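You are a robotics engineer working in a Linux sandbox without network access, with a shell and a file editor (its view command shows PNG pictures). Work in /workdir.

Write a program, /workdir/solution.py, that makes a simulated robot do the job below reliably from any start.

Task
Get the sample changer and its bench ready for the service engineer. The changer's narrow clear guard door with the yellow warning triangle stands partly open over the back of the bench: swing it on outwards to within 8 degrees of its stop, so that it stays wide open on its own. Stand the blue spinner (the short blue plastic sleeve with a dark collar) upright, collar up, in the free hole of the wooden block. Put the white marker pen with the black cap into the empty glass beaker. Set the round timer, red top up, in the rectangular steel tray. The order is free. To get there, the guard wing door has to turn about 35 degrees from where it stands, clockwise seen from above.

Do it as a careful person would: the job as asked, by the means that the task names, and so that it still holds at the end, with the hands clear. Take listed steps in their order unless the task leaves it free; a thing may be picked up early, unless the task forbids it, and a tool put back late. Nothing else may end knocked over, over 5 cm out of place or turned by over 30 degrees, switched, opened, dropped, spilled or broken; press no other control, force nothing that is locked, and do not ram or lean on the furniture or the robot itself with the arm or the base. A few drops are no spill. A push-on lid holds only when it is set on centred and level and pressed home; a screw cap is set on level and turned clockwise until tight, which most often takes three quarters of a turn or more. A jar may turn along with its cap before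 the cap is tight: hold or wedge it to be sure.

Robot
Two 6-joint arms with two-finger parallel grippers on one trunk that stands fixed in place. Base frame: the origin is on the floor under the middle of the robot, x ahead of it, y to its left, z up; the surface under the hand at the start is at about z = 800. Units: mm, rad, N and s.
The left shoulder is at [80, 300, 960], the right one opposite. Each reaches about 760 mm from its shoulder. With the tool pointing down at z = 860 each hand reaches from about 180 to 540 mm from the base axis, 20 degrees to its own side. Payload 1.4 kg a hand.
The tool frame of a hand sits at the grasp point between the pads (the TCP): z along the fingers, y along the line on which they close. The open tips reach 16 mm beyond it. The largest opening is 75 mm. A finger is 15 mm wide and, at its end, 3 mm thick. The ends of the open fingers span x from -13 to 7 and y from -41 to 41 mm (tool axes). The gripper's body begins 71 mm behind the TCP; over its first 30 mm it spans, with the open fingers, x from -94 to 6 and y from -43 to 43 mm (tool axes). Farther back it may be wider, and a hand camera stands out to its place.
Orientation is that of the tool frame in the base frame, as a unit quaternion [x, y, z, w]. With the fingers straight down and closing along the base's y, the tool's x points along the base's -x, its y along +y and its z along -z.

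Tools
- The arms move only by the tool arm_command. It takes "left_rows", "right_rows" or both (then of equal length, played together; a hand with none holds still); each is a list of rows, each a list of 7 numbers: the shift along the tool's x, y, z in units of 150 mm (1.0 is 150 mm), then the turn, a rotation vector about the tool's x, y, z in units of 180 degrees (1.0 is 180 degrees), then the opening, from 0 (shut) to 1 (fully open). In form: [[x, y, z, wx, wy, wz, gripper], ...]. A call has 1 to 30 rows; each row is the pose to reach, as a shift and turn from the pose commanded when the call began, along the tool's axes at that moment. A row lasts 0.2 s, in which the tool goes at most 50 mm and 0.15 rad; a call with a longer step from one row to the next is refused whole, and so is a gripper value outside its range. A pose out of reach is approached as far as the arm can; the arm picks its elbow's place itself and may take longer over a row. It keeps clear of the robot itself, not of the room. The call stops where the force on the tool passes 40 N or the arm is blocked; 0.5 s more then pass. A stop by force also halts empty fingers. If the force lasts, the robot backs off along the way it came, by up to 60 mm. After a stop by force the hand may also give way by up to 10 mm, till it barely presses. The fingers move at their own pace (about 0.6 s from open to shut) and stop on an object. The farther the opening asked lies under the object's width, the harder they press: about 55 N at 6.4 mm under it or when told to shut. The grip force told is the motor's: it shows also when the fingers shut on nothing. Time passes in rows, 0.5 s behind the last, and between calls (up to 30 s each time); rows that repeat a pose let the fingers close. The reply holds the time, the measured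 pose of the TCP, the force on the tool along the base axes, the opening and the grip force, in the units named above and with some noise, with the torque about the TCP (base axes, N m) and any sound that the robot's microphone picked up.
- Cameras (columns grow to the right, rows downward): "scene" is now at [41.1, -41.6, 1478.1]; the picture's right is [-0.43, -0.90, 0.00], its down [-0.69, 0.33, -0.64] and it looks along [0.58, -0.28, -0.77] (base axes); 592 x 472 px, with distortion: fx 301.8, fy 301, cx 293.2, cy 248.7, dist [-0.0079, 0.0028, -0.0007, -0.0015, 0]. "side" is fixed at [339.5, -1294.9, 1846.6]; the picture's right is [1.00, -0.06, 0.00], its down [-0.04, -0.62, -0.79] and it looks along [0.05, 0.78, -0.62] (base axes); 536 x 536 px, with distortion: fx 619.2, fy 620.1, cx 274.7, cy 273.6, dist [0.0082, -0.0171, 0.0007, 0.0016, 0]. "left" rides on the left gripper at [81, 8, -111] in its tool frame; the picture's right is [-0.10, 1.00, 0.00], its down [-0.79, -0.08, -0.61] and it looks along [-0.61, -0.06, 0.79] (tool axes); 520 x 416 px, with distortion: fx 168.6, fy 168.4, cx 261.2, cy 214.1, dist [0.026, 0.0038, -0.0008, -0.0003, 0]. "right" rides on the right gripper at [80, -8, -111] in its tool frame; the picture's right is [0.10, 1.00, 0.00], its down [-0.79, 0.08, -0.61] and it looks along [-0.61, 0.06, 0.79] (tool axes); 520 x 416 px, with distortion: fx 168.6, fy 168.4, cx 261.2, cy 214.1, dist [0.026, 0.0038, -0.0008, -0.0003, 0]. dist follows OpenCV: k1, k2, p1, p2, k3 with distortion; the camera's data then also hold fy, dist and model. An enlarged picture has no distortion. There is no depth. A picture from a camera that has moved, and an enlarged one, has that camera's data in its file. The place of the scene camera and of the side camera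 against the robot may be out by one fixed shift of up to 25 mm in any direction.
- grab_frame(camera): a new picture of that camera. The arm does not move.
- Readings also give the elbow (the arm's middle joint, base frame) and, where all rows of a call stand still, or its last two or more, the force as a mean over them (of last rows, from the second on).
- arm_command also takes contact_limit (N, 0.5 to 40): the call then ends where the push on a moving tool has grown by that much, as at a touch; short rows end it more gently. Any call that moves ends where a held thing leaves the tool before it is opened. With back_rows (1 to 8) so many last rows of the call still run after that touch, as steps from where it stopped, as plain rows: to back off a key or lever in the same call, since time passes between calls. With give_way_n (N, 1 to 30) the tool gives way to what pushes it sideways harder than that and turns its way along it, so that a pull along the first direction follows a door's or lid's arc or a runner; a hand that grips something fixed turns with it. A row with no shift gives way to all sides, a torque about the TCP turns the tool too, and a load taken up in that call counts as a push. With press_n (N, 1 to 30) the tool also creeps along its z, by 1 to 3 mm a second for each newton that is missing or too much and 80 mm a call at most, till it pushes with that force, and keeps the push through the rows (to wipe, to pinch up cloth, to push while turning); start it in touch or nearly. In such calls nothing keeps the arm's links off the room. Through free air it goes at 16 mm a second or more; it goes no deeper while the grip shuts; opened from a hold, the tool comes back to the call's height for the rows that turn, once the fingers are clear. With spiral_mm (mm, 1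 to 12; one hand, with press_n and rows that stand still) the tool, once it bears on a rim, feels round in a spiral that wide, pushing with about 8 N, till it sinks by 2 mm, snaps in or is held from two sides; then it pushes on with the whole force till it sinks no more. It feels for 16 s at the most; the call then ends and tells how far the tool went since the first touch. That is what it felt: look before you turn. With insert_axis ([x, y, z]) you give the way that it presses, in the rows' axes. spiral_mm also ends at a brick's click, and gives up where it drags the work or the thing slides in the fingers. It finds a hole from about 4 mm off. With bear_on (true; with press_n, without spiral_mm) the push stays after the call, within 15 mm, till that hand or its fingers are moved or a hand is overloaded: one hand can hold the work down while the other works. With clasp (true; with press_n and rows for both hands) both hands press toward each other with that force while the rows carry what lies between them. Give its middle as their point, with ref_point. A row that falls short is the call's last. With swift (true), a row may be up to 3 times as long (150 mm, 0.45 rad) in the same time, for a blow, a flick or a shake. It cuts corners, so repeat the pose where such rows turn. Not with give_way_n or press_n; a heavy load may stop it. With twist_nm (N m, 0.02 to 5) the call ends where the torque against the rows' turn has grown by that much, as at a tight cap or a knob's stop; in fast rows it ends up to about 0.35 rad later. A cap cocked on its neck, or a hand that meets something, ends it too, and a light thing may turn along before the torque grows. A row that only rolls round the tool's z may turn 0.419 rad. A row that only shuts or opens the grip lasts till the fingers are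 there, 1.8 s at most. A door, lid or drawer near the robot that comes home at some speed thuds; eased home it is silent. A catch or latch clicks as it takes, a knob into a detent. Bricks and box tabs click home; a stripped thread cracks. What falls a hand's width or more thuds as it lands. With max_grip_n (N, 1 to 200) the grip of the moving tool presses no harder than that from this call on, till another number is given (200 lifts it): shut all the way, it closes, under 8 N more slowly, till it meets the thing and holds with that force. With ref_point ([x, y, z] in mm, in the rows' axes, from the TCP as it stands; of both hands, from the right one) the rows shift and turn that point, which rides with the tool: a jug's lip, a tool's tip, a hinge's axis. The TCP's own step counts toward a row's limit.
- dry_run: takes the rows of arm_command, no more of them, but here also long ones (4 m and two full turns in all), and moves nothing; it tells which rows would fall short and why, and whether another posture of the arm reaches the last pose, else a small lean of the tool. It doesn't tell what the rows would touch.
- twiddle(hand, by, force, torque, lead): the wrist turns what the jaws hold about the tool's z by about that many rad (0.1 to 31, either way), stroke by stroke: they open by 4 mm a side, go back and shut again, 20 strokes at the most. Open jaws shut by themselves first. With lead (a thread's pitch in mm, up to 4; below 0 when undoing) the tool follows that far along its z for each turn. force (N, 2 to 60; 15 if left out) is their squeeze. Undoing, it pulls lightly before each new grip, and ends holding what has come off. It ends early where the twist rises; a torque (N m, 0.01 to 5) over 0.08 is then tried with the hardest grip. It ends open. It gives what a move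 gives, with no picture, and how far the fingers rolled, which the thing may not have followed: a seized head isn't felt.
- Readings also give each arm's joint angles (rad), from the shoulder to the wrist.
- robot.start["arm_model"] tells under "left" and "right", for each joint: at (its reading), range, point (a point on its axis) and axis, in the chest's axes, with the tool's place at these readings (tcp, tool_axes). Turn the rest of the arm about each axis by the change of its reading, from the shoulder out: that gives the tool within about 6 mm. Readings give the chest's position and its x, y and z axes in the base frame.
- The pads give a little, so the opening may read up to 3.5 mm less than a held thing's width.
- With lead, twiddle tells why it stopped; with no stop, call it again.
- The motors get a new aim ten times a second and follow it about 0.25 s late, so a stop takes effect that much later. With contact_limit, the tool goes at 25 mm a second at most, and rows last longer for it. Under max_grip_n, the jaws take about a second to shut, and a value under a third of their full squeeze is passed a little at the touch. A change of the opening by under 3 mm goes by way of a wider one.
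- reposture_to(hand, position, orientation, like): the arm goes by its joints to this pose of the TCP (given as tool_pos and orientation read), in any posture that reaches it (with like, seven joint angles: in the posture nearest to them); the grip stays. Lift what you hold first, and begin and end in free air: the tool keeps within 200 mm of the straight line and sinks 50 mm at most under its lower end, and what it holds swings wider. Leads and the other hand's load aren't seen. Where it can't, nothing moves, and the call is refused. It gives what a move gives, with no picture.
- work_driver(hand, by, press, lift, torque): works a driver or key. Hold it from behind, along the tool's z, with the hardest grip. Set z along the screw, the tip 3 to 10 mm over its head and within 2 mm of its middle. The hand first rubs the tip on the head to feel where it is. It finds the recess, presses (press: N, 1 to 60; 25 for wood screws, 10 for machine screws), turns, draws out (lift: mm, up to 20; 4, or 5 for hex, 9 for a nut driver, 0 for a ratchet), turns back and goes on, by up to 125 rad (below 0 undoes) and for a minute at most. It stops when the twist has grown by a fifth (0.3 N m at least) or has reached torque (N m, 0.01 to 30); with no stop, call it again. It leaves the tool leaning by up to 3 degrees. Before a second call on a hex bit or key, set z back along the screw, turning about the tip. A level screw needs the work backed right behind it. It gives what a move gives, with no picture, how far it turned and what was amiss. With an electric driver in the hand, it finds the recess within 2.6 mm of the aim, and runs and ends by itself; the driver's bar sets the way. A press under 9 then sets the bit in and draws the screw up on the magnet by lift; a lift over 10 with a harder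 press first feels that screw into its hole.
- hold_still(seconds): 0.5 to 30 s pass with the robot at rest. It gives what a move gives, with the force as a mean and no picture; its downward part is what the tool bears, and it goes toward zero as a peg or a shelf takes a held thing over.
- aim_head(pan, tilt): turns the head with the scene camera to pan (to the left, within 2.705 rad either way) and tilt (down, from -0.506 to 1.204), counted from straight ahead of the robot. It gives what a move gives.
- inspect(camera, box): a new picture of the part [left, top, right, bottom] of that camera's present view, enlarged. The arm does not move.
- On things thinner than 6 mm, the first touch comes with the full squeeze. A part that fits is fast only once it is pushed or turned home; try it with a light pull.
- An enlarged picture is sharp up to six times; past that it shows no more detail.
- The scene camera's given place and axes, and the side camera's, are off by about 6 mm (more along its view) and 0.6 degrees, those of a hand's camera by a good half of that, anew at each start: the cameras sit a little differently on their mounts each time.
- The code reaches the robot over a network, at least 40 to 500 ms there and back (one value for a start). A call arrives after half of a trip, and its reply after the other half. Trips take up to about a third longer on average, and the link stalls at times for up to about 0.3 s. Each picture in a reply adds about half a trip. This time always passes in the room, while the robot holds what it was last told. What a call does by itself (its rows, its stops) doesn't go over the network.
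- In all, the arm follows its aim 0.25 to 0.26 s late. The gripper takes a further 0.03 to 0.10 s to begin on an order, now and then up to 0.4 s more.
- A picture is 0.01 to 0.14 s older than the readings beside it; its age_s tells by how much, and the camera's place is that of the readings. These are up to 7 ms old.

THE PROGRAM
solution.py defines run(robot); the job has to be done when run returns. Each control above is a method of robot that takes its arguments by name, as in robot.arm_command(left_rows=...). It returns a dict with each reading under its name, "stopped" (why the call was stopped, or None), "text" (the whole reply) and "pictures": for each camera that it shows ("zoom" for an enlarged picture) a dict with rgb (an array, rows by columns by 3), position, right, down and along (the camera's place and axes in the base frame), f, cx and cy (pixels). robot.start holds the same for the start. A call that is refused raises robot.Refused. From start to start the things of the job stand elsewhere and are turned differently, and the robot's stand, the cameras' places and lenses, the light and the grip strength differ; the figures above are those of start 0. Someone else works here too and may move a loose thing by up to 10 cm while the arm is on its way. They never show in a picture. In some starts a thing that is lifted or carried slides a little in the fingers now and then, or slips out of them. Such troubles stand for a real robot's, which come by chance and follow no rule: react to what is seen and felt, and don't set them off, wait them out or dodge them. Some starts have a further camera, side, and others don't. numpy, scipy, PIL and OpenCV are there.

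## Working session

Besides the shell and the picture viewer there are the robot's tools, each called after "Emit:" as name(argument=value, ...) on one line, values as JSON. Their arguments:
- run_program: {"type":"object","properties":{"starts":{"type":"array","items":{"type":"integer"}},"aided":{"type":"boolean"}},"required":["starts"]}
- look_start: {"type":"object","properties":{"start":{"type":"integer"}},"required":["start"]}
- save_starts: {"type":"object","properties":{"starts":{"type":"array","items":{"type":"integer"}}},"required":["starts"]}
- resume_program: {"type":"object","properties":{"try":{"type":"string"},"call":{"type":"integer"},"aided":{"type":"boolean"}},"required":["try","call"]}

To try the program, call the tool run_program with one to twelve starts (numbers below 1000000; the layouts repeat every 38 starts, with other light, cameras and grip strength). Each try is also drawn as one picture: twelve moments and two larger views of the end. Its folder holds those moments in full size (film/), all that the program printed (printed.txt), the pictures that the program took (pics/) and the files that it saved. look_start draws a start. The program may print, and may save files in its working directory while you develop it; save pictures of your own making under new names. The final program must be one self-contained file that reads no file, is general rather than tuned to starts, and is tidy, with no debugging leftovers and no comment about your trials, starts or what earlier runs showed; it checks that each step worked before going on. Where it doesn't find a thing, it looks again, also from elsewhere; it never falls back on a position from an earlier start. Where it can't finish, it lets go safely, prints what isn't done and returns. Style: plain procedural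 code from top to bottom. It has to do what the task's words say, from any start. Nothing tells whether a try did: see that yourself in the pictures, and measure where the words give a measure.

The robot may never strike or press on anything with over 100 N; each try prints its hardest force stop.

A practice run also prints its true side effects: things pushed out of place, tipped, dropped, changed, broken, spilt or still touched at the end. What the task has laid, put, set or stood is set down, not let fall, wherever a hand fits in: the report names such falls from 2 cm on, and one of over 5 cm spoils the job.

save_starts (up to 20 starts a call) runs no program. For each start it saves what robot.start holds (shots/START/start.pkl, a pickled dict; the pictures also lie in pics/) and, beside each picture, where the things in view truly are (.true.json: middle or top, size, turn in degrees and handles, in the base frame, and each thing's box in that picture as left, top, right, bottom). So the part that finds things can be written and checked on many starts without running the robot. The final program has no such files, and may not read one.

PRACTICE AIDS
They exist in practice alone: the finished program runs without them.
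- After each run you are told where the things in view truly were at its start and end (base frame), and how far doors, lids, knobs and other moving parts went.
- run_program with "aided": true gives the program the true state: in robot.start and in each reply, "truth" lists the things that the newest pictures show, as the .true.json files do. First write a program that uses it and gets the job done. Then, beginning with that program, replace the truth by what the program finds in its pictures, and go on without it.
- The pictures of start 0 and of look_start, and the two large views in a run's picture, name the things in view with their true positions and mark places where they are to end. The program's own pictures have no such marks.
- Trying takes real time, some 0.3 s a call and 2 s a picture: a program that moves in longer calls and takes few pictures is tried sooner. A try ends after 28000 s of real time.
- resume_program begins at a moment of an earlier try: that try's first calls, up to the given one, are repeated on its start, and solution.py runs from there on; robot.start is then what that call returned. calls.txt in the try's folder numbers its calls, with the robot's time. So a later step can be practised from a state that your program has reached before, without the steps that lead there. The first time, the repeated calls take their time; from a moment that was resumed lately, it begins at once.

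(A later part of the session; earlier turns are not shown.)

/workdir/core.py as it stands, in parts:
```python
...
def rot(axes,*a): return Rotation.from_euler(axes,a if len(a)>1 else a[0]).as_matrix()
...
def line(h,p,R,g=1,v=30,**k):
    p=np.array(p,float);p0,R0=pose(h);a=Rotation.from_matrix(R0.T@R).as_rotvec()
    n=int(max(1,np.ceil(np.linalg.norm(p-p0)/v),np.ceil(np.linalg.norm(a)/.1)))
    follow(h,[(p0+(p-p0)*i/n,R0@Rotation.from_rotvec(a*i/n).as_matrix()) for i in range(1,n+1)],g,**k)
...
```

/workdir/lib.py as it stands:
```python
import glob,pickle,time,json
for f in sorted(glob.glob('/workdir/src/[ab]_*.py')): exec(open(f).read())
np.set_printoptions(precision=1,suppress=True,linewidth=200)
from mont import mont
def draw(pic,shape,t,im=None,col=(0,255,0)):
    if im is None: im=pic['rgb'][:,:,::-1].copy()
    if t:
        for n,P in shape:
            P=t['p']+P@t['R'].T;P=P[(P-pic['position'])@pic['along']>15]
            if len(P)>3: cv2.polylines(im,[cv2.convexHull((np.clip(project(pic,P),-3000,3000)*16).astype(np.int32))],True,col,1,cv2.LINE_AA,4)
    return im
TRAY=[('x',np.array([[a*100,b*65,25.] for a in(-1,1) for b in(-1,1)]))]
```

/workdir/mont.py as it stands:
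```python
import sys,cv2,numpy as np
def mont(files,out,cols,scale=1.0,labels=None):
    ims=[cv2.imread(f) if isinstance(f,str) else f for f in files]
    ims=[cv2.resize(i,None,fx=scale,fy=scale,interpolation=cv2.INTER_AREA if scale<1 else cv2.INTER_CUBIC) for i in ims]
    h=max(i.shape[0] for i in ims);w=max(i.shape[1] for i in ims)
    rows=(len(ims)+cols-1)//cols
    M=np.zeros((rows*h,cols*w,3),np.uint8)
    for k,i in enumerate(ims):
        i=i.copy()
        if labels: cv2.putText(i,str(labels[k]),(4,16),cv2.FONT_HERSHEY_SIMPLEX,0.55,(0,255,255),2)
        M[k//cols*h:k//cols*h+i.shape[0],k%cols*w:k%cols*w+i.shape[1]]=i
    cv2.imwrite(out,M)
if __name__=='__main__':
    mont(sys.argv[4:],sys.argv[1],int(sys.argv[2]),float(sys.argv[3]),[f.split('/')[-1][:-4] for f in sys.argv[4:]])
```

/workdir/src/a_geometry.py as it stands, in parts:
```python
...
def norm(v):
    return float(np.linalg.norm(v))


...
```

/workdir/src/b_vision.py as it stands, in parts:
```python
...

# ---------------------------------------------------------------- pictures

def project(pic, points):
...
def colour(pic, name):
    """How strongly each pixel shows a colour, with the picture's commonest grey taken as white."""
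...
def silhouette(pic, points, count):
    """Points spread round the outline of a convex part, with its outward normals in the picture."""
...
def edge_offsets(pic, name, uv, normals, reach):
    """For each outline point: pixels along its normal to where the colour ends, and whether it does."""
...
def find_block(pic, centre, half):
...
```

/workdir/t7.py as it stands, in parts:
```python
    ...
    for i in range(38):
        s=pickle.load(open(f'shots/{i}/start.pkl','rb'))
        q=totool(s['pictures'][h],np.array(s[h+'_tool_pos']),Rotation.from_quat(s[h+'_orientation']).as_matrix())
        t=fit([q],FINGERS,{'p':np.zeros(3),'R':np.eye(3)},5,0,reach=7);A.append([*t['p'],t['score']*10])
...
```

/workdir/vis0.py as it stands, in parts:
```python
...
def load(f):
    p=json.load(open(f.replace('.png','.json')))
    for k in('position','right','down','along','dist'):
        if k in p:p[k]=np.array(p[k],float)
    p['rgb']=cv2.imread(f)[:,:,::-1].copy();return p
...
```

View /workdir/v/m2.png

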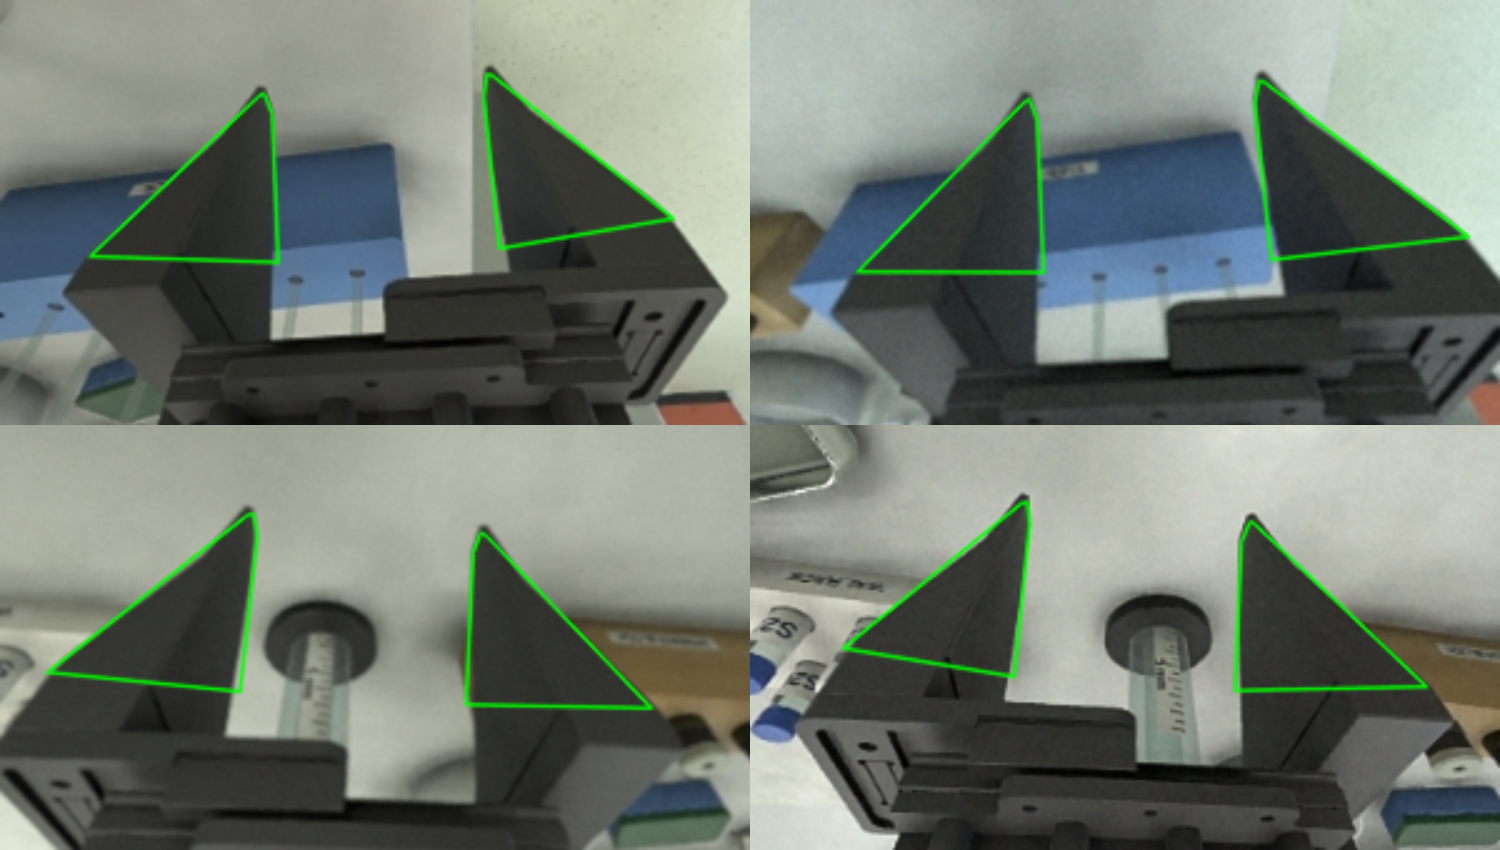

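```bash
cd /workdir; cat > t8.py <<'E'
from lib import *
from scipy.optimize import least_squares
def totool(p,t,R):
    q=dict(p);q['position']=R.T@(p['position']-t)
    for k in('right','down','along'):q[k]=R.T@p[k]
    return q
Q=[]
for h in SIDE:
    for i in range(38):
        s=pickle.load(open(f'shots/{i}/start.pkl','rb'))
        q=totool(s['pictures'][h],np.array(s[h+'_tool_pos']),Rotation.from_quat(s[h+'_orientation']).as_matrix());q['maps']={'dark':colour(q,'dark')};Q.append(q)
def model(g): return [("dark",np.array([[g[0],g[1],16],[g[0],g[2],16],[g[3],g[4],10],[-42,g[5],-20],[7,g[6],-45]])*[1,s,1]) for s in(-1,1)]
g=np.array([6,38,40,-8,37.5,37.5,59.])
for it in range(6):
    M=model(g);F=[fit([q],M,{'p':np.zeros(3),'R':np.eye(3)},5,0,reach=7) for q in Q]
    P=np.array([f['p'] for f in F]);print(g,np.median(P,0),P.std(0),np.mean([f['score'] for f in F]).round(2)*100,round(min(f['score'] for f in F),2));P=P-np.median(P,0)
    E=[]
    for q,p in zip(Q,P):
        for k,(n,pts) in enumerate(M):
            X,N=silhouette(q,pts+p,50);uv=project(q,X);o,good=edge_offsets(q,'dark',uv,N,5)
            good&=X[:,2]>-38+p[2]
            E.append((q,p,k,(uv+o[:,None]*N)[good]))
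    def res(g):
        M=model(g);r=[]
        for q,p,k,e in E[::3]:
            uv=project(q,M[k][1]+p);h=uv[cv2.convexHull(uv.astype(np.float32),returnPoints=False)[:,0]]
            d=np.roll(h,-1,0)-h;n=np.c_[d[:,1],-d[:,0]];n/=np.linalg.norm(n,axis=1)[:,None]
            r.append((e@n.T-(h*n).sum(1)).max(1))
        return np.concatenate(r)
    g=least_squares(res,g,loss='cauchy',f_scale=.6,max_nfev=10).x
E
python3 t8.py; cat > t9.py <<'E'
from lib import *
o=[]
for i in (0,13,32,28,7):
    D,T=pickle.load(open(f'runs/006_start{i}/d.pkl','rb'))
    for k,p in D.items(): p['camera']='scene'
    p=D['scene2'];b=find_block(p,[500,0],[200,450]);tb=np.array(T['free spinner block hole']['top'])+[0,90,-6];print(b['p']-tb)
    p=D['door'];p['position']=p['position']-(b['p']-tb)
    piv=np.array(T['guard wing door']['pivot']);R=rot('Z',np.radians(-119))
    im=cv2.resize(p['rgb'][:,:,::-1],None,fx=2,fy=2,interpolation=cv2.INTER_CUBIC)
    def ln(a,b,c): 
        u=(project(p,piv+np.array([a,b],float)@R.T)*2+.5)*16;cv2.line(im,*[tuple(x) for x in u.astype(int).tolist()],c,1,cv2.LINE_AA,4)
    for z in(900,950): ln([0,0,z],[250,0,z],(0,255,0))
    for s in(0,100,200,250): ln([s,0,900],[s,0,1000],(0,0,255))
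    u,v=(project(p,piv+R@[120,0,950])*2).astype(int);o.append(im[v-190:v+190,u-200:u+200])
    m=colour(p,'yellow')>.2;n,l,st,c=cv2.connectedComponentsWithStats(cv2.dilate(m.astype(np.uint8),np.ones((5,5))));k=1+np.argmin(np.linalg.norm(c[1:]-[u/2,v/2],axis=1))
    d=p['along']+p['right']*(c[k,0]-p['cx'])/p['f']+p['down']*(c[k,1]-p['cy'])/p['f'];O=R.T@(p['position']-piv);d=R.T@d
    print(i,'triangle on planes',[O+d*(w-O[1])/d[1] for w in(0,5,10)],st[k])
mont(o,'v/m.png',5,1)
E
python3 t9.py
```

```text
[ 6.  38.  40.  -8.  37.5 37.5 59. ] [-0.9 -0.4 -3. ] [2.2 2.1 2.5] 44.0 0.4
[ 6.4 37.9 37.9 -6.6 37.1 40.1 56.2] [ 0.2 -0.3  0.3] [2.4 2.1 3.4] 60.0 0.53
[ 6.7 38.  38.  -5.6 36.8 40.2 55.7] [ 0.1 -0.3  0.2] [2.4 2.1 3.4] 60.0 0.55
[ 6.7 38.  38.  -5.4 36.8 40.2 55.7] [ 0.2 -0.3  0.2] [2.4 2.1 3.4] 60.0 0.55
[ 6.7 38.  38.  -5.1 36.8 40.2 55.7] [ 0.2 -0.3  0.3] [2.4 2.1 3.4] 60.0 0.54
[ 6.7 37.9 37.9 -5.  36.8 40.1 55.7] [ 0.2 -0.3  0.2] [2.4 2.1 3.4] 60.0 0.53
[-7.  -5.5  9.7]
0 triangle on planes [array([135.3,   0. , 927.3]), array([133.9,   5. , 923.1]), array([132.5,  10. , 918.8])] [292 261  37  34 794]
[-5.7 16.   9.9]
13 triangle on planes [array([132.6,   0. , 926.1]), array([130.6,   5. , 921.9]), array([128.6,  10. , 917.7])] [266 263  37  35 784]
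[21.6 -5.  14.2]
32 triangle on planes [array([133.5,   0. , 928.6]), array([132. ,   5. , 924.7]), array([130.5,  10. , 920.9])] [284 236  37  35 788]
[ 4.1 10.3 10.6]
28 triangle on planes [array([135.3,   0. , 926.4]), array([132.5,   5. , 921.6]), array([129.7,  10. , 916.9])] [281 254  34  34 706]
[ 6.8  8.6 12.2]
7 triangle on planes [array([136.9,   0. , 927.9]), array([133.1,   5. , 922.8]), array([129.3,  10. , 917.7])] [291 249  34  34 670]
```

View /workdir/v/m.png

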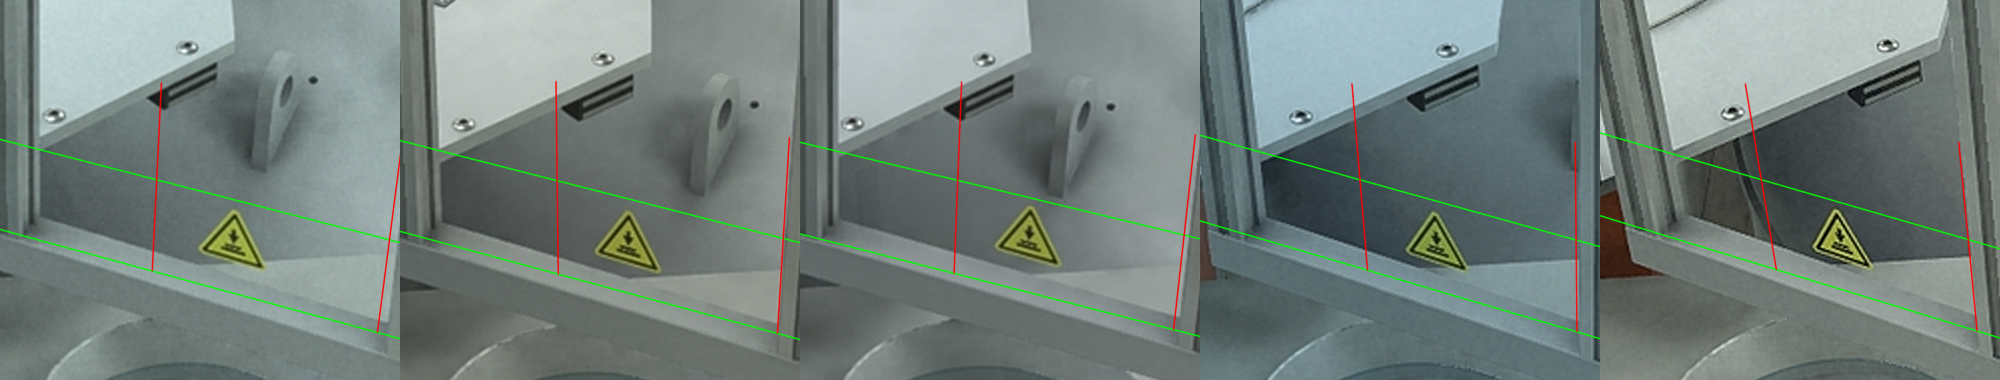

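```bash
cd /workdir; ls; ls src runs; cat src/a_geometry.py; cat core.py
```

```text
core.py
e1.py
e2.py
e3.py
e4.py
kin.py
lib.py
mont.py
pics
runs
shots
solution.py
src
start0
t1.py
t2.py
t3.py
t4.py
t5.py
t6.py
t7.py
t8.py
t9.py
tab.py
v
vis0.py
runs:
003_start2
004_start2
005_start2
006_start0
006_start13
006_start28
006_start32
006_start36
006_start7
007_start28

src:
a_geometry.py
b_vision.py
"""Bench job: timer into the tray, spinner into the block, pen into the beaker, guard door wide open.

The head camera finds the things; the hand cameras steer every grasp and insertion.
Lengths are in mm and angles in rad, in the base frame unless a name says otherwise.
"""
import cv2
import numpy as np
from scipy.spatial.transform import Rotation

UP = np.array([0.0, 0.0, 1.0])
BENCH = 800.0
SIDE = {"left": 1, "right": -1}


# ---------------------------------------------------------------- geometry

def rot(axes, *angles):
    return Rotation.from_euler(axes, angles if len(angles) > 1 else angles[0]).as_matrix()


def from_rotvec(v):
    return Rotation.from_rotvec(v).as_matrix()


def to_rotvec(R):
    return Rotation.from_matrix(R).as_rotvec()


def norm(v):
    return float(np.linalg.norm(v))


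def unit(v):
    return np.asarray(v, float) / max(norm(v), 1e-9)


def heading(angle):
    return np.array([np.cos(angle), np.sin(angle), 0.0])


def azimuth(v):
    return float(np.arctan2(v[1], v[0]))


def wrap(angle):
    return (angle + np.pi) % (2 * np.pi) - np.pi


def turn_between(a, b):
    """The smallest rotation that takes direction a to direction b."""
    axis = np.cross(a, b)
    return from_rotvec(unit(axis) * np.arctan2(norm(axis), a @ b))


def lathe(*profile, n=36):
    """Points of a round body about z, from (radius, z) pairs."""
    a = np.arange(n) * 2 * np.pi / n
    return np.vstack([np.c_[r * np.cos(a), r * np.sin(a), np.full(n, z)] for r, z in profile])


def lying(toward, rise=0.0):
    """Axes of a rod on the bench whose z runs toward an azimuth."""
    return rot("ZY", toward, np.pi / 2 - rise)


import numpy as np, cv2, pickle
from scipy.spatial.transform import Rotation
UP=np.array([0.,0,1]); SIDE={'left':1,'right':-1}
WRIST=np.array([-44.,0,-166.6])
LOW=np.array([-2.4,-1.53,.04,-1.53,-1.53,-2.05]);HIGH=np.array([2.4,2.05,3.05,1.53,1.53,2.05])
def rot(axes,*a): return Rotation.from_euler(axes,a if len(a)>1 else a[0]).as_matrix()
def tool(az,tilt=0): return rot('ZY',az+np.pi,np.pi+tilt)
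def joints(hand,p,R):
    w=p+R@WRIST-[60,300*SIDE[hand],960]
    pan=np.arctan2(w[1],w[0])
    pitch,side,roll=Rotation.from_matrix(rot('Z',-pan)@R).as_euler('YXZ')
    pitch%=2*np.pi
    r,z=np.hypot(w[0],w[1])-20-74*np.sin(pitch),w[2]-74*np.cos(pitch)
    c=(r*r+z*z-264**2-252.2**2)/(2*264*252.2)
    bend=np.arccos(np.clip(c,-1,1))
    sh=np.arctan2(r,z)-np.arctan2(252.2*np.sin(bend),264+252.2*np.cos(bend))
    q=np.array([pan,sh,bend+.24,pitch-sh-bend-.24,side,roll])
    return q,min((q-LOW).min(),(HIGH-q).min(),bend-.25)
def chain(hand,q):
    pts=[np.array([60,300*SIDE[hand],960.])+rot('Z',q[0])@[20,0,0]]
    for l,a in((264,q[1]),(252.2,q[1]+q[2]-.24),(74,q[1:4].sum())):
        pts.append(pts[-1]+l*rot('ZY',q[0],a)[:,2])
    R=rot('Z',q[0])@rot('YXZ',q[1:4].sum(),q[4],q[5])
    return pts[-1]-R@WRIST,R,np.array(pts)
S={}
def pose(h): r=S['r'];return np.array(r[h+'_tool_pos']),Rotation.from_quat(r[h+'_orientation']).as_matrix()
def follow(h,path,g,**k):
    for i in range(0,len(path),25):
        p0,R0=pose(h)
        rows=[[*(R0.T@(p-p0)/150),*(Rotation.from_matrix(R0.T@R).as_rotvec()/np.pi),g] for p,R in path[i:i+25]]
        S['r']=S['robot'].arm_command(**{h+'_rows':rows},**k)
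        if S['r']['stopped']: print('STOP',S['r']['stopped']);break
def line(h,p,R,g=1,v=30,**k):
    p=np.array(p,float);p0,R0=pose(h);a=Rotation.from_matrix(R0.T@R).as_rotvec()
    n=int(max(1,np.ceil(np.linalg.norm(p-p0)/v),np.ceil(np.linalg.norm(a)/.1)))
    follow(h,[(p0+(p-p0)*i/n,R0@Rotation.from_rotvec(a*i/n).as_matrix()) for i in range(1,n+1)],g,**k)
def swing(h,q1,g=1):
    q0=joints(h,*pose(h))[0];q1=np.array(q1)
    P=[chain(h,q0+(q1-q0)*t)[:2] for t in np.linspace(0,1,21)]
    n=int(np.ceil(20*max(max(np.linalg.norm(a[0]-b[0])/33,Rotation.from_matrix(a[1].T@b[1]).magnitude()/.1) for a,b in zip(P,P[1:]))))
    follow(h,[chain(h,q0+(q1-q0)*i/n)[:2] for i in range(1,n+1)],g)
def project(p,X):
    d=np.asarray(X,float)-p['position']; z=np.maximum(d@p['along'],1e-3)
    return np.stack([p['cx']+p['f']*(d@p['right'])/z,p['cy']+p['f']*(d@p['down'])/z],-1)
def zoom(cam,p,X,r):
    u,v=project(p,X);h=r*p['f']/((np.array(X)-p['position'])@p['along']);H,W=p['rgb'].shape[:2]
    h=min(h,W/2-1);k=h*H/W;u=np.clip(u,h,W-h);v=np.clip(v,k,H-k)
    return S['robot'].inspect(camera=cam,box=[u-h,v-k,u+h,v+k])['pictures']['zoom']
def grab(cam): return S['robot'].grab_frame(camera=cam)['pictures'][cam]
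```

```bash
cd /workdir; cat src/b_vision.py; cat lib.py; cat vis0.py; cat t5.py
```

```text
# ---------------------------------------------------------------- shapes of the things
# A shape is a list of (colour, points of a convex part of that colour). A thing is a dict
# with its origin p and axes R. A rod's origin is its lower end, and its z runs up along it.

TIMER = [("red", lathe((30.5, 48), (30.5, 51), (28, 56)))]
SPINNER = [("blue", lathe((6.6, 0), (7.8, 1.2), (8.5, 3.5), (8.5, 50)))]
PEN = [("dark", lathe((7.3, 0), (8.3, 1), (8.3, 9))),
       ("dark", lathe((9, 86), (9, 132), (7.5, 135)))]
BEAKER = [("line", lathe((35, 94.5), n=72))]
BLOCK = [("wood", np.array([[sx * (115.5 - a), sy * (25.5 - b), z] for sx in (-1, 1) for sy in (-1, 1)
                            for a, b in ((4, 0), (0, 4)) for z in (0, 56.0)]))]
HOLE_AT = np.array([90.0, 0.0, 56.0])
HOLE = [("dark", lathe((9.5, 0)))]
FINGERS = [("dark", np.array([[7, 37.5, 14], [5, 38, 16], [5, 40, 16], [-3, 37.5, 16], [-40, 37.5, -20],
                              [7, 37.5, -50], [7, 62, -50]]) * [1, s, 1]) for s in (-1, 1)]
SPINNER_LENGTH, PEN_LENGTH, BEAKER_HEIGHT, TRAY_HEIGHT = 74.0, 135.0, 95.0, 25.0
TRAY_HALF = np.array([100.0, 65.0])
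CONTRAST = {"red": 0.05, "blue": 0.025, "wood": 0.02, "dark": 0.04, "line": 0.03, "yellow": 0.03}


# ---------------------------------------------------------------- pictures

def project(pic, points):
    d = np.asarray(points, float) - pic["position"]
    depth = np.maximum(d @ pic["along"], 1.0)
    x, y = d @ pic["right"] / depth, d @ pic["down"] / depth
    if "dist" in pic:
        k1, k2, p1, p2, k3 = pic["dist"]
        r = np.minimum(x * x + y * y, 6.0)
        s = 1 + r * (k1 + r * (k2 + r * k3))
        x, y = x * s + 2 * p1 * x * y + p2 * (r + 2 * x * x), y * s + p1 * (r + 2 * y * y) + 2 * p2 * x * y
    return np.stack([pic["cx"] + pic["f"] * x, pic["cy"] + pic.get("fy", pic["f"]) * y], -1)


def in_view(pic, uv, border=2):
    h, w = pic["rgb"].shape[:2]
    return (uv[..., 0] > border) & (uv[..., 0] < w - 1 - border) & (uv[..., 1] > border) & (uv[..., 1] < h - 1 - border)


def sample(image, uv):
    uv = np.clip(uv, -9, 9999).astype(np.float32)
    flat = uv.reshape(-1, uv.shape[-2], 2)
    return cv2.remap(image, flat, None, cv2.INTER_LINEAR, borderMode=cv2.BORDER_REPLICATE).reshape(uv.shape[:-1])


def colour(pic, name):
    """How strongly each pixel shows a colour, with the picture's commonest grey taken as white."""
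    maps = pic.setdefault("maps", {})
    if not maps:
        rgb = pic["rgb"].astype(np.float32) + 2
        some = rgb[::4, ::4].reshape(-1, 3)
        some = some[some[:, 1] >= 0.6 * np.percentile(some[:, 1], 90)]
        tint = np.log(some[:, [0, 2]] / some[:, [1]])
        white, cast = np.median(some, 0), np.zeros(2)
        for radius in (0.26, 0.18, 0.12, 0.07):
            grey = np.linalg.norm(tint - cast, axis=1) < radius
            if grey.any():
                white, cast = np.median(some[grey], 0), np.median(tint[grey], 0)
        r, g, b = cv2.split(cv2.GaussianBlur(rgb / white.astype(np.float32), (0, 0), 0.6))
        light = (r + g + b) / 3
        maps.update(red=r - np.maximum(g, b), blue=b - r, wood=np.minimum(r - b, 2 * (g - b)),
                    yellow=np.minimum(r, g) - b, dark=1 - np.maximum(np.maximum(r, g), b), light=light,
                    line=1 - light / cv2.morphologyEx(light, cv2.MORPH_CLOSE, np.ones((9, 9), np.uint8)))
    return maps[name]


def colour_at(pic, name, thing, points):
    return float(np.median(sample(colour(pic, name), project(pic, thing["p"] + points @ thing["R"].T))))


def plan_view(pic, name, z, centre, half, step):
    """A colour map redrawn on the level plane at height z, with the places of its cells."""
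    x, y = (np.arange(c - h, c + h + step, step) for c, h in zip(centre, np.broadcast_to(half, 2)))
    places = np.stack(np.broadcast_arrays(x[:, None], y[None, :], z), -1)
    uv = project(pic, places)
    image = colour(pic, name)
    pixels_a_cell = step * pic["f"] / norm(np.r_[centre[:2], z] - pic["position"])
    if pixels_a_cell > 1.5:
        image = cv2.GaussianBlur(image, (0, 0), 0.35 * pixels_a_cell)
    return sample(image, uv) * in_view(pic, uv), places


def blobs(pic, name, levels, z, centre, half, step=1.0, thinnest=7):
    """Patches of a colour on a level plane, as (middle, azimuth, length, width)."""
    view, places = plan_view(pic, name, z, centre, half, step)
    found = []
    for level in levels:
        mask = cv2.morphologyEx((view > level).astype(np.uint8), cv2.MORPH_CLOSE, np.ones((4, 4), np.uint8))
        mask = cv2.morphologyEx(mask, cv2.MORPH_OPEN, cv2.getStructuringElement(cv2.MORPH_ELLIPSE, (thinnest,) * 2))
        count, labels, stats, _ = cv2.connectedComponentsWithStats(mask)
        for k in range(1, count):
            if stats[k, cv2.CC_STAT_AREA] > 30:
                points = places[labels == k]
                spread, axes = np.linalg.eigh(np.cov(points[:, :2].T))
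                width, length = np.sqrt(12 * np.maximum(spread, 0))
                found.append((points.mean(0), azimuth(axes[:, 1]), length, width))
    return found


def silhouette(pic, points, count):
    """Points spread round the outline of a convex part, with its outward normals in the picture."""
    uv = project(pic, points)
    order = cv2.convexHull(uv.astype(np.float32), returnPoints=False)[:, 0]
    order = np.r_[order, order[0]]
    edges = np.diff(uv[order], axis=0)
    lengths = np.linalg.norm(edges, axis=1) + 1e-9
    run = np.r_[0, np.cumsum(lengths)]
    at = (np.arange(count) + 0.5) / count * run[-1]
    k = np.searchsorted(run, at) - 1
    share = ((at - run[k]) / lengths[k])[:, None]
    return (points[order[k]] * (1 - share) + points[order[k + 1]] * share,
            edges[k][:, ::-1] * [1, -1] / lengths[k, None])


def edge_offsets(pic, name, uv, normals, reach):
    """For each outline point: pixels along its normal to where the colour ends, and whether it does."""
    steps = np.arange(-reach - 1.5, reach + 1.51, 0.5)
    profile = sample(colour(pic, name), uv[:, None] + steps[:, None] * normals[:, None])
    fall = (profile[:, :-4] - profile[:, 4:]) / 2
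    steps = steps[2:-2]
    peak = (fall[:, 1:-1] >= fall[:, :-2]) & (fall[:, 1:-1] >= fall[:, 2:])
    k = np.argmax(fall[:, 1:-1] * peak / (1 + (steps[1:-1] / reach) ** 2), axis=1) + 1
    rows = np.arange(len(uv))
    a, b, c = fall[rows, k - 1], fall[rows, k], fall[rows, k + 1]
    offsets = steps[k] + np.clip(0.25 * (a - c) / np.minimum(a - 2 * b + c, -1e-6), -0.5, 0.5)
    return offsets, peak[rows, k - 1] & (b > CONTRAST[name]) & in_view(pic, uv + offsets[:, None] * normals)


def fit(pics, shape, guess, shift, turn, reach=8.0):
    """Move a shape from a guess until its outlines lie on the colour edges of the pictures.

    shift and turn tell how unsure the guess is along and about each axis. The result's
    "score" is the share of the outline in view that lies on an edge.
    """
    sigma = np.r_[np.broadcast_to(shift, 3), np.broadcast_to(turn, 3)] + 1e-6
    x = np.zeros(6)
    for stage in range(12):
        p, R = guess["p"] + x[:3], from_rotvec(x[3:]) @ guess["R"]
        normal, right, hits, seen = np.diag(sigma ** -2.0), -x / sigma ** 2, 0, 0
        for pic in pics:
            for name, points in shape:
                points = p + points @ R.T
                points = points[(points - pic["position"]) @ pic["along"] > 15]
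                if len(points) < 4:
                    continue
                scale = pic["f"] / np.median((points - pic["position"]) @ pic["along"])
                span = np.ceil(np.clip(reach * scale * 0.7 ** stage, 3, 60))
                points, normals = silhouette(pic, points, 120 if name == "wood" else 60)
                uv = project(pic, points)
                offsets, good = edge_offsets(pic, name, uv, normals, span)
                slope = np.stack([((project(pic, points + 0.1 * e) - uv) * normals).sum(1) for e in np.eye(3)], 1) * 10
                slope = np.c_[slope, np.cross(points - p, slope)]
                width = max(0.6, span / 3 if stage < 9 else 0.0)
                weight = good / (1 + (offsets / width) ** 2) / (2.5 * width) ** 2
                normal += slope.T @ (slope * weight[:, None])
                right += slope.T @ (weight * offsets)
                hits += (good & (np.abs(offsets) < max(1.2, 0.5 * scale))).sum()
                seen += max(in_view(pic, uv).sum(), len(uv) // 2)
        x = x + np.linalg.solve(normal, right)
    return {"p": guess["p"] + x[:3], "R": from_rotvec(x[3:]) @ guess["R"], "score": hits / max(seen, 1)}


def outline_matches(pic, name, z, centre, half, outlines, contrast, step=1.5):
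    """Where flat outlines, each (points, normals), lie along edges on a level plane.

    Gives the best few as (score, place, which outline).
    """
    size = int(max(np.abs(points).max() for points, _ in outlines) / step) + 2
    view, places = plan_view(pic, name, z, centre, np.asarray(half) + size * step, step)
    gx, gy = np.gradient(cv2.GaussianBlur(view, (0, 0), 0.6))
    power = gx * gx + gy * gy + contrast ** 2
    fields = [cv2.GaussianBlur(f / power, (0, 0), 1.0) for f in (gx * gx - gy * gy, 2 * gx * gy)]
    scores = []
    for points, normals in outlines:
        cells = tuple(np.round(points / step).astype(int).T + size)
        total = 0
        for field, weights in zip(fields, (normals[:, 0] ** 2 - normals[:, 1] ** 2, 2 * normals.prod(1))):
            kernel = np.zeros((2 * size + 1, 2 * size + 1), np.float32)
            np.add.at(kernel, cells, weights / len(points))
            total = total + cv2.matchTemplate(field.astype(np.float32), kernel, cv2.TM_CCORR)
        scores.append(total)
    best, which = np.max(scores, 0), np.argmax(scores, 0)
    found = []
    for _ in range(4):
        i, j = np.unravel_index(best.argmax(), best.shape)
        found.append((float(best[i, j]), places[i + size, j + size], int(which[i, j])))
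        cv2.circle(best, (int(j), int(i)), int(15 / step), -1.0, -1)
    return found


# ---------------------------------------------------------------- finding the things
# Each finder searches half a width round a centre and gives the best thing or None.

def looseness(pic):
    """How unsure the place and turn of a thing on the bench are in this picture."""
    if pic["camera"] == "scene":
        return (30, 30, 0), (0, 0, 0.5)
    return (30, 30, 12), (0.04, 0.04, 0.5)


def best_of(things, least):
    things = [t for t in things if t["score"] >= least]
    return max(things, key=lambda t: t["score"]) if things else None


def on_bench(place):
    return np.array([place[0], place[1], BENCH])


def find_timer(pic, centre, half):
    return best_of([fit([pic], TIMER, {"p": on_bench(middle), "R": np.eye(3)}, *looseness(pic))
                    for middle, _, length, width in blobs(pic, "red", (0.3,), BENCH + 53, centre, half)
                    if 40 < length < 80 and width > 25], 0.5)


def find_spinner(pic, centre, half):
    things = []
    for middle, angle, length, width in blobs(pic, "blue", (0.15, 0.22), BENCH + 11, centre, half):
        if 28 < length < 80 and 9 < width < 32:
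            for toward in (angle, angle + np.pi):
                tip = on_bench(middle) + 8 * UP - 23 * heading(toward)
                thing = fit([pic], SPINNER, {"p": tip, "R": lying(toward, 0.09)}, *looseness(pic), reach=5)
                if colour_at(pic, "dark", thing, lathe((4, 57), (4, 61), n=6)) > 0.45:
                    things.append(thing)
    return best_of(things, 0.45)


def find_pen(pic, centre, half):
    things = []
    for middle, angle, length, width in blobs(pic, "dark", (0.45, 0.57, 0.68), BENCH + 9, centre, half, 1.0, 11):
        if 35 < length < 75 and 11 < width < 34:
            for toward in (angle, angle + np.pi):
                guesses = [{"p": on_bench(middle) + 9 * UP - s * heading(toward + a), "R": lying(toward + a)}
                           for s in (102, 106, 110, 114, 118) for a in (-0.12, -0.06, 0, 0.06, 0.12)]
                guess = max(guesses, key=lambda g: colour_at(pic, "dark", g, lathe((6, 4.5), n=8)))
                thing = fit([pic], PEN, guess, *looseness(pic), reach=7)
                if (colour_at(pic, "dark", thing, lathe((3, 4.5), n=6)) > 0.35
                        and colour_at(pic, "light", thing, lathe((3, 25), (3, 70), n=6)) > 0.7):
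                    things.append(thing)
    return best_of(things, 0.4)


def find_block(pic, centre, half):
    things = []
    for middle, angle, length, width in blobs(pic, "wood", (0.1, 0.14), BENCH + 28, centre, half, 2.0):
        if 170 < length < 330 and 40 < width < 130:
            shift, turn = looseness(pic)
            thing = fit([pic], BLOCK, {"p": on_bench(middle), "R": rot("Z", angle)}, (30, 30, 20), turn, reach=16)
            ends = [dict(thing, R=thing["R"] @ rot("Z", a)) for a in (0, np.pi)]
            things.append(max(ends, key=lambda t: colour_at(pic, "wood", t, HOLE_AT + lathe((16, 0), n=16))
                              - colour_at(pic, "blue", t, HOLE_AT + lathe((5, 24), n=8))))
    return best_of(things, 0.45)


def find_beaker(pic, centre, half):
    ring = lathe((1, 0), n=120)[:, :2]
    radii = (32.5, 34, 35.5) if pic["camera"] == "scene" else (29, 30.5, 32, 34, 36, 38, 40)
    things = []
    for score, place, _ in outline_matches(pic, "line", BENCH + BEAKER_HEIGHT, centre, half,
                                           [(r * ring, ring) for r in radii], 0.015):
        thing = fit([pic], BEAKER, {"p": on_bench(place), "R": np.eye(3)}, *looseness(pic), reach=5)
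        thing["score"] *= colour_at(pic, "line", thing, lathe((34.2, 94.5), n=72)) > 0.1
        things.append(thing)
    return best_of(things, 0.4)


def rectangle(half):
    """Points along the straight sides of a rounded rectangle, and their normals."""
    x, y = (np.arange(-h + 14, h - 14, 2.0) for h in half)
    points = [np.c_[x, np.full(len(x), s * half[1])] for s in (-1, 1)]
    points += [np.c_[np.full(len(y), s * half[0]), y] for s in (-1, 1)]
    return np.vstack(points), np.repeat([[0, 1], [1, 0]], [2 * len(x), 2 * len(y)], axis=0)


def find_tray(pic, centre, half):
    """The rim gives the rough place; rim and floor together tell the one outline from the other."""
    rim, floor, z = rectangle(TRAY_HALF - 2), rectangle(TRAY_HALF - 6), BENCH + TRAY_HEIGHT - 1
    angles = np.arange(0, np.pi, np.pi / 45)
    outlines = [[part @ rot("Z", a)[:2, :2].T for part in rim] for a in angles]
    things = []
    for _, place, k in outline_matches(pic, "light", z, centre, half, outlines, 0.03, 2.0):
        eye = pic["position"] - place
        turns = [rot("Z", angles[k] + a) for a in np.arange(-0.06, 0.07, 0.02)]
        both = []
        for R in turns:
            top, top_normals, low, low_normals = (part @ R[:2, :2].T for part in rim + floor)
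            both.append((np.r_[top, low + (eye[:2] - low) * 22 / (eye[2] + 22)], np.r_[top_normals, low_normals]))
        score, place, k = outline_matches(pic, "light", z, place, 36, both, 0.03, 2.0)[0]
        things.append({"p": on_bench(place), "R": turns[k], "score": score})
    return best_of(things, 0.3)


import glob,pickle,time,json
for f in sorted(glob.glob('/workdir/src/[ab]_*.py')): exec(open(f).read())
np.set_printoptions(precision=1,suppress=True,linewidth=200)
from mont import mont
def draw(pic,shape,t,im=None,col=(0,255,0)):
    if im is None: im=pic['rgb'][:,:,::-1].copy()
    if t:
        for n,P in shape:
            P=t['p']+P@t['R'].T;P=P[(P-pic['position'])@pic['along']>15]
            if len(P)>3: cv2.polylines(im,[cv2.convexHull((np.clip(project(pic,P),-3000,3000)*16).astype(np.int32))],True,col,1,cv2.LINE_AA,4)
    return im
TRAY=[('x',np.array([[a*100,b*65,25.] for a in(-1,1) for b in(-1,1)]))]
import numpy as np, cv2, pickle, json, glob
def project(p,X):
    d=np.asarray(X,float)-p['position']; z=np.maximum(d@p['along'],1e-3)
    x,y=d@p['right']/z,d@p['down']/z
    if 'dist' in p:
        k1,k2,p1,p2,k3=p['dist'];r=np.minimum(x*x+y*y,9);s=1+r*(k1+r*(k2+r*k3))
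        x,y=x*s+2*p1*x*y+p2*(r+2*x*x),y*s+p1*(r+2*y*y)+2*p2*x*y
    return np.stack([p['cx']+p['f']*x,p['cy']+p.get('fy',p['f'])*y],-1)
def load(f):
    p=json.load(open(f.replace('.png','.json')))
    for k in('position','right','down','along','dist'):
        if k in p:p[k]=np.array(p[k],float)
    p['rgb']=cv2.imread(f)[:,:,::-1].copy();return p
def truth(i):
    T={}
    for f in glob.glob(f'shots/{i}/pics/*.true.json'):
        for t in json.load(open(f))['things']: T[t['name']]=t
    return T
def top(p,z,x0,x1,y0,y1,res=2):
    X,Y=np.meshgrid(np.arange(x1,x0,-res),np.arange(y1,y0,-res),indexing='ij')
    uv=project(p,np.stack([X,Y,X*0+z],-1)).astype(np.float32)
    return cv2.remap(p['rgb'],uv[...,0],uv[...,1],cv2.INTER_LINEAR)
from lib import *
F={'kitchen timer':(find_timer,TIMER,0),'spare spinner':(find_spinner,SPINNER,37),'marker pen':(find_pen,PEN,67.5),'lab beaker':(find_beaker,BEAKER,0),'parts tray':(find_tray,TRAY,0)}
o=[]
for i in (0,7,13,28,32,36):
    D,T=pickle.load(open(f'runs/006_start{i}/d.pkl','rb'))
    for k,p in D.items(): p['camera']='hand' if k[0]=='h' else 'scene'
    b0=find_block(D['scene'],[500,0],[200,450]);b=find_block(D['block'],b0['p'],200)
    tb=np.array(T['free spinner block hole']['top'])+[0,90,-6]
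    print(i,'block',b0['p']-tb,round(b0['score'],2),b['p']-tb,round(b['score'],2),np.degrees(azimuth(b['R'][:,0])).round(1))
    for k,p in D.items():
        if p['camera']=='scene': p['position']=p['position']-(b['p']-tb)
    im=None
    for n,(f,sh,mid) in F.items():
        c=np.array(T[n]['centre']);s=''
        for k,args in (('scene',([380,-100],[230,580])),(n,(c,100)))+((('hbeakerz',(c,50)),) if 'beak' in n and i!=28 else()):
            t0=time.time();t=f(D[k],*args)
            s+=f" | {k[:6]} {None if t is None else (t['p']+t['R'][:,2]*mid-c)[:2]} {t and round(t['score'],2)} {time.time()-t0:.1f}s"
            if i==32 and k!='scene': o.append(draw(D[k],sh,t))
        print('  ',s)
mont(o,'v/m.png',3,.8)
```

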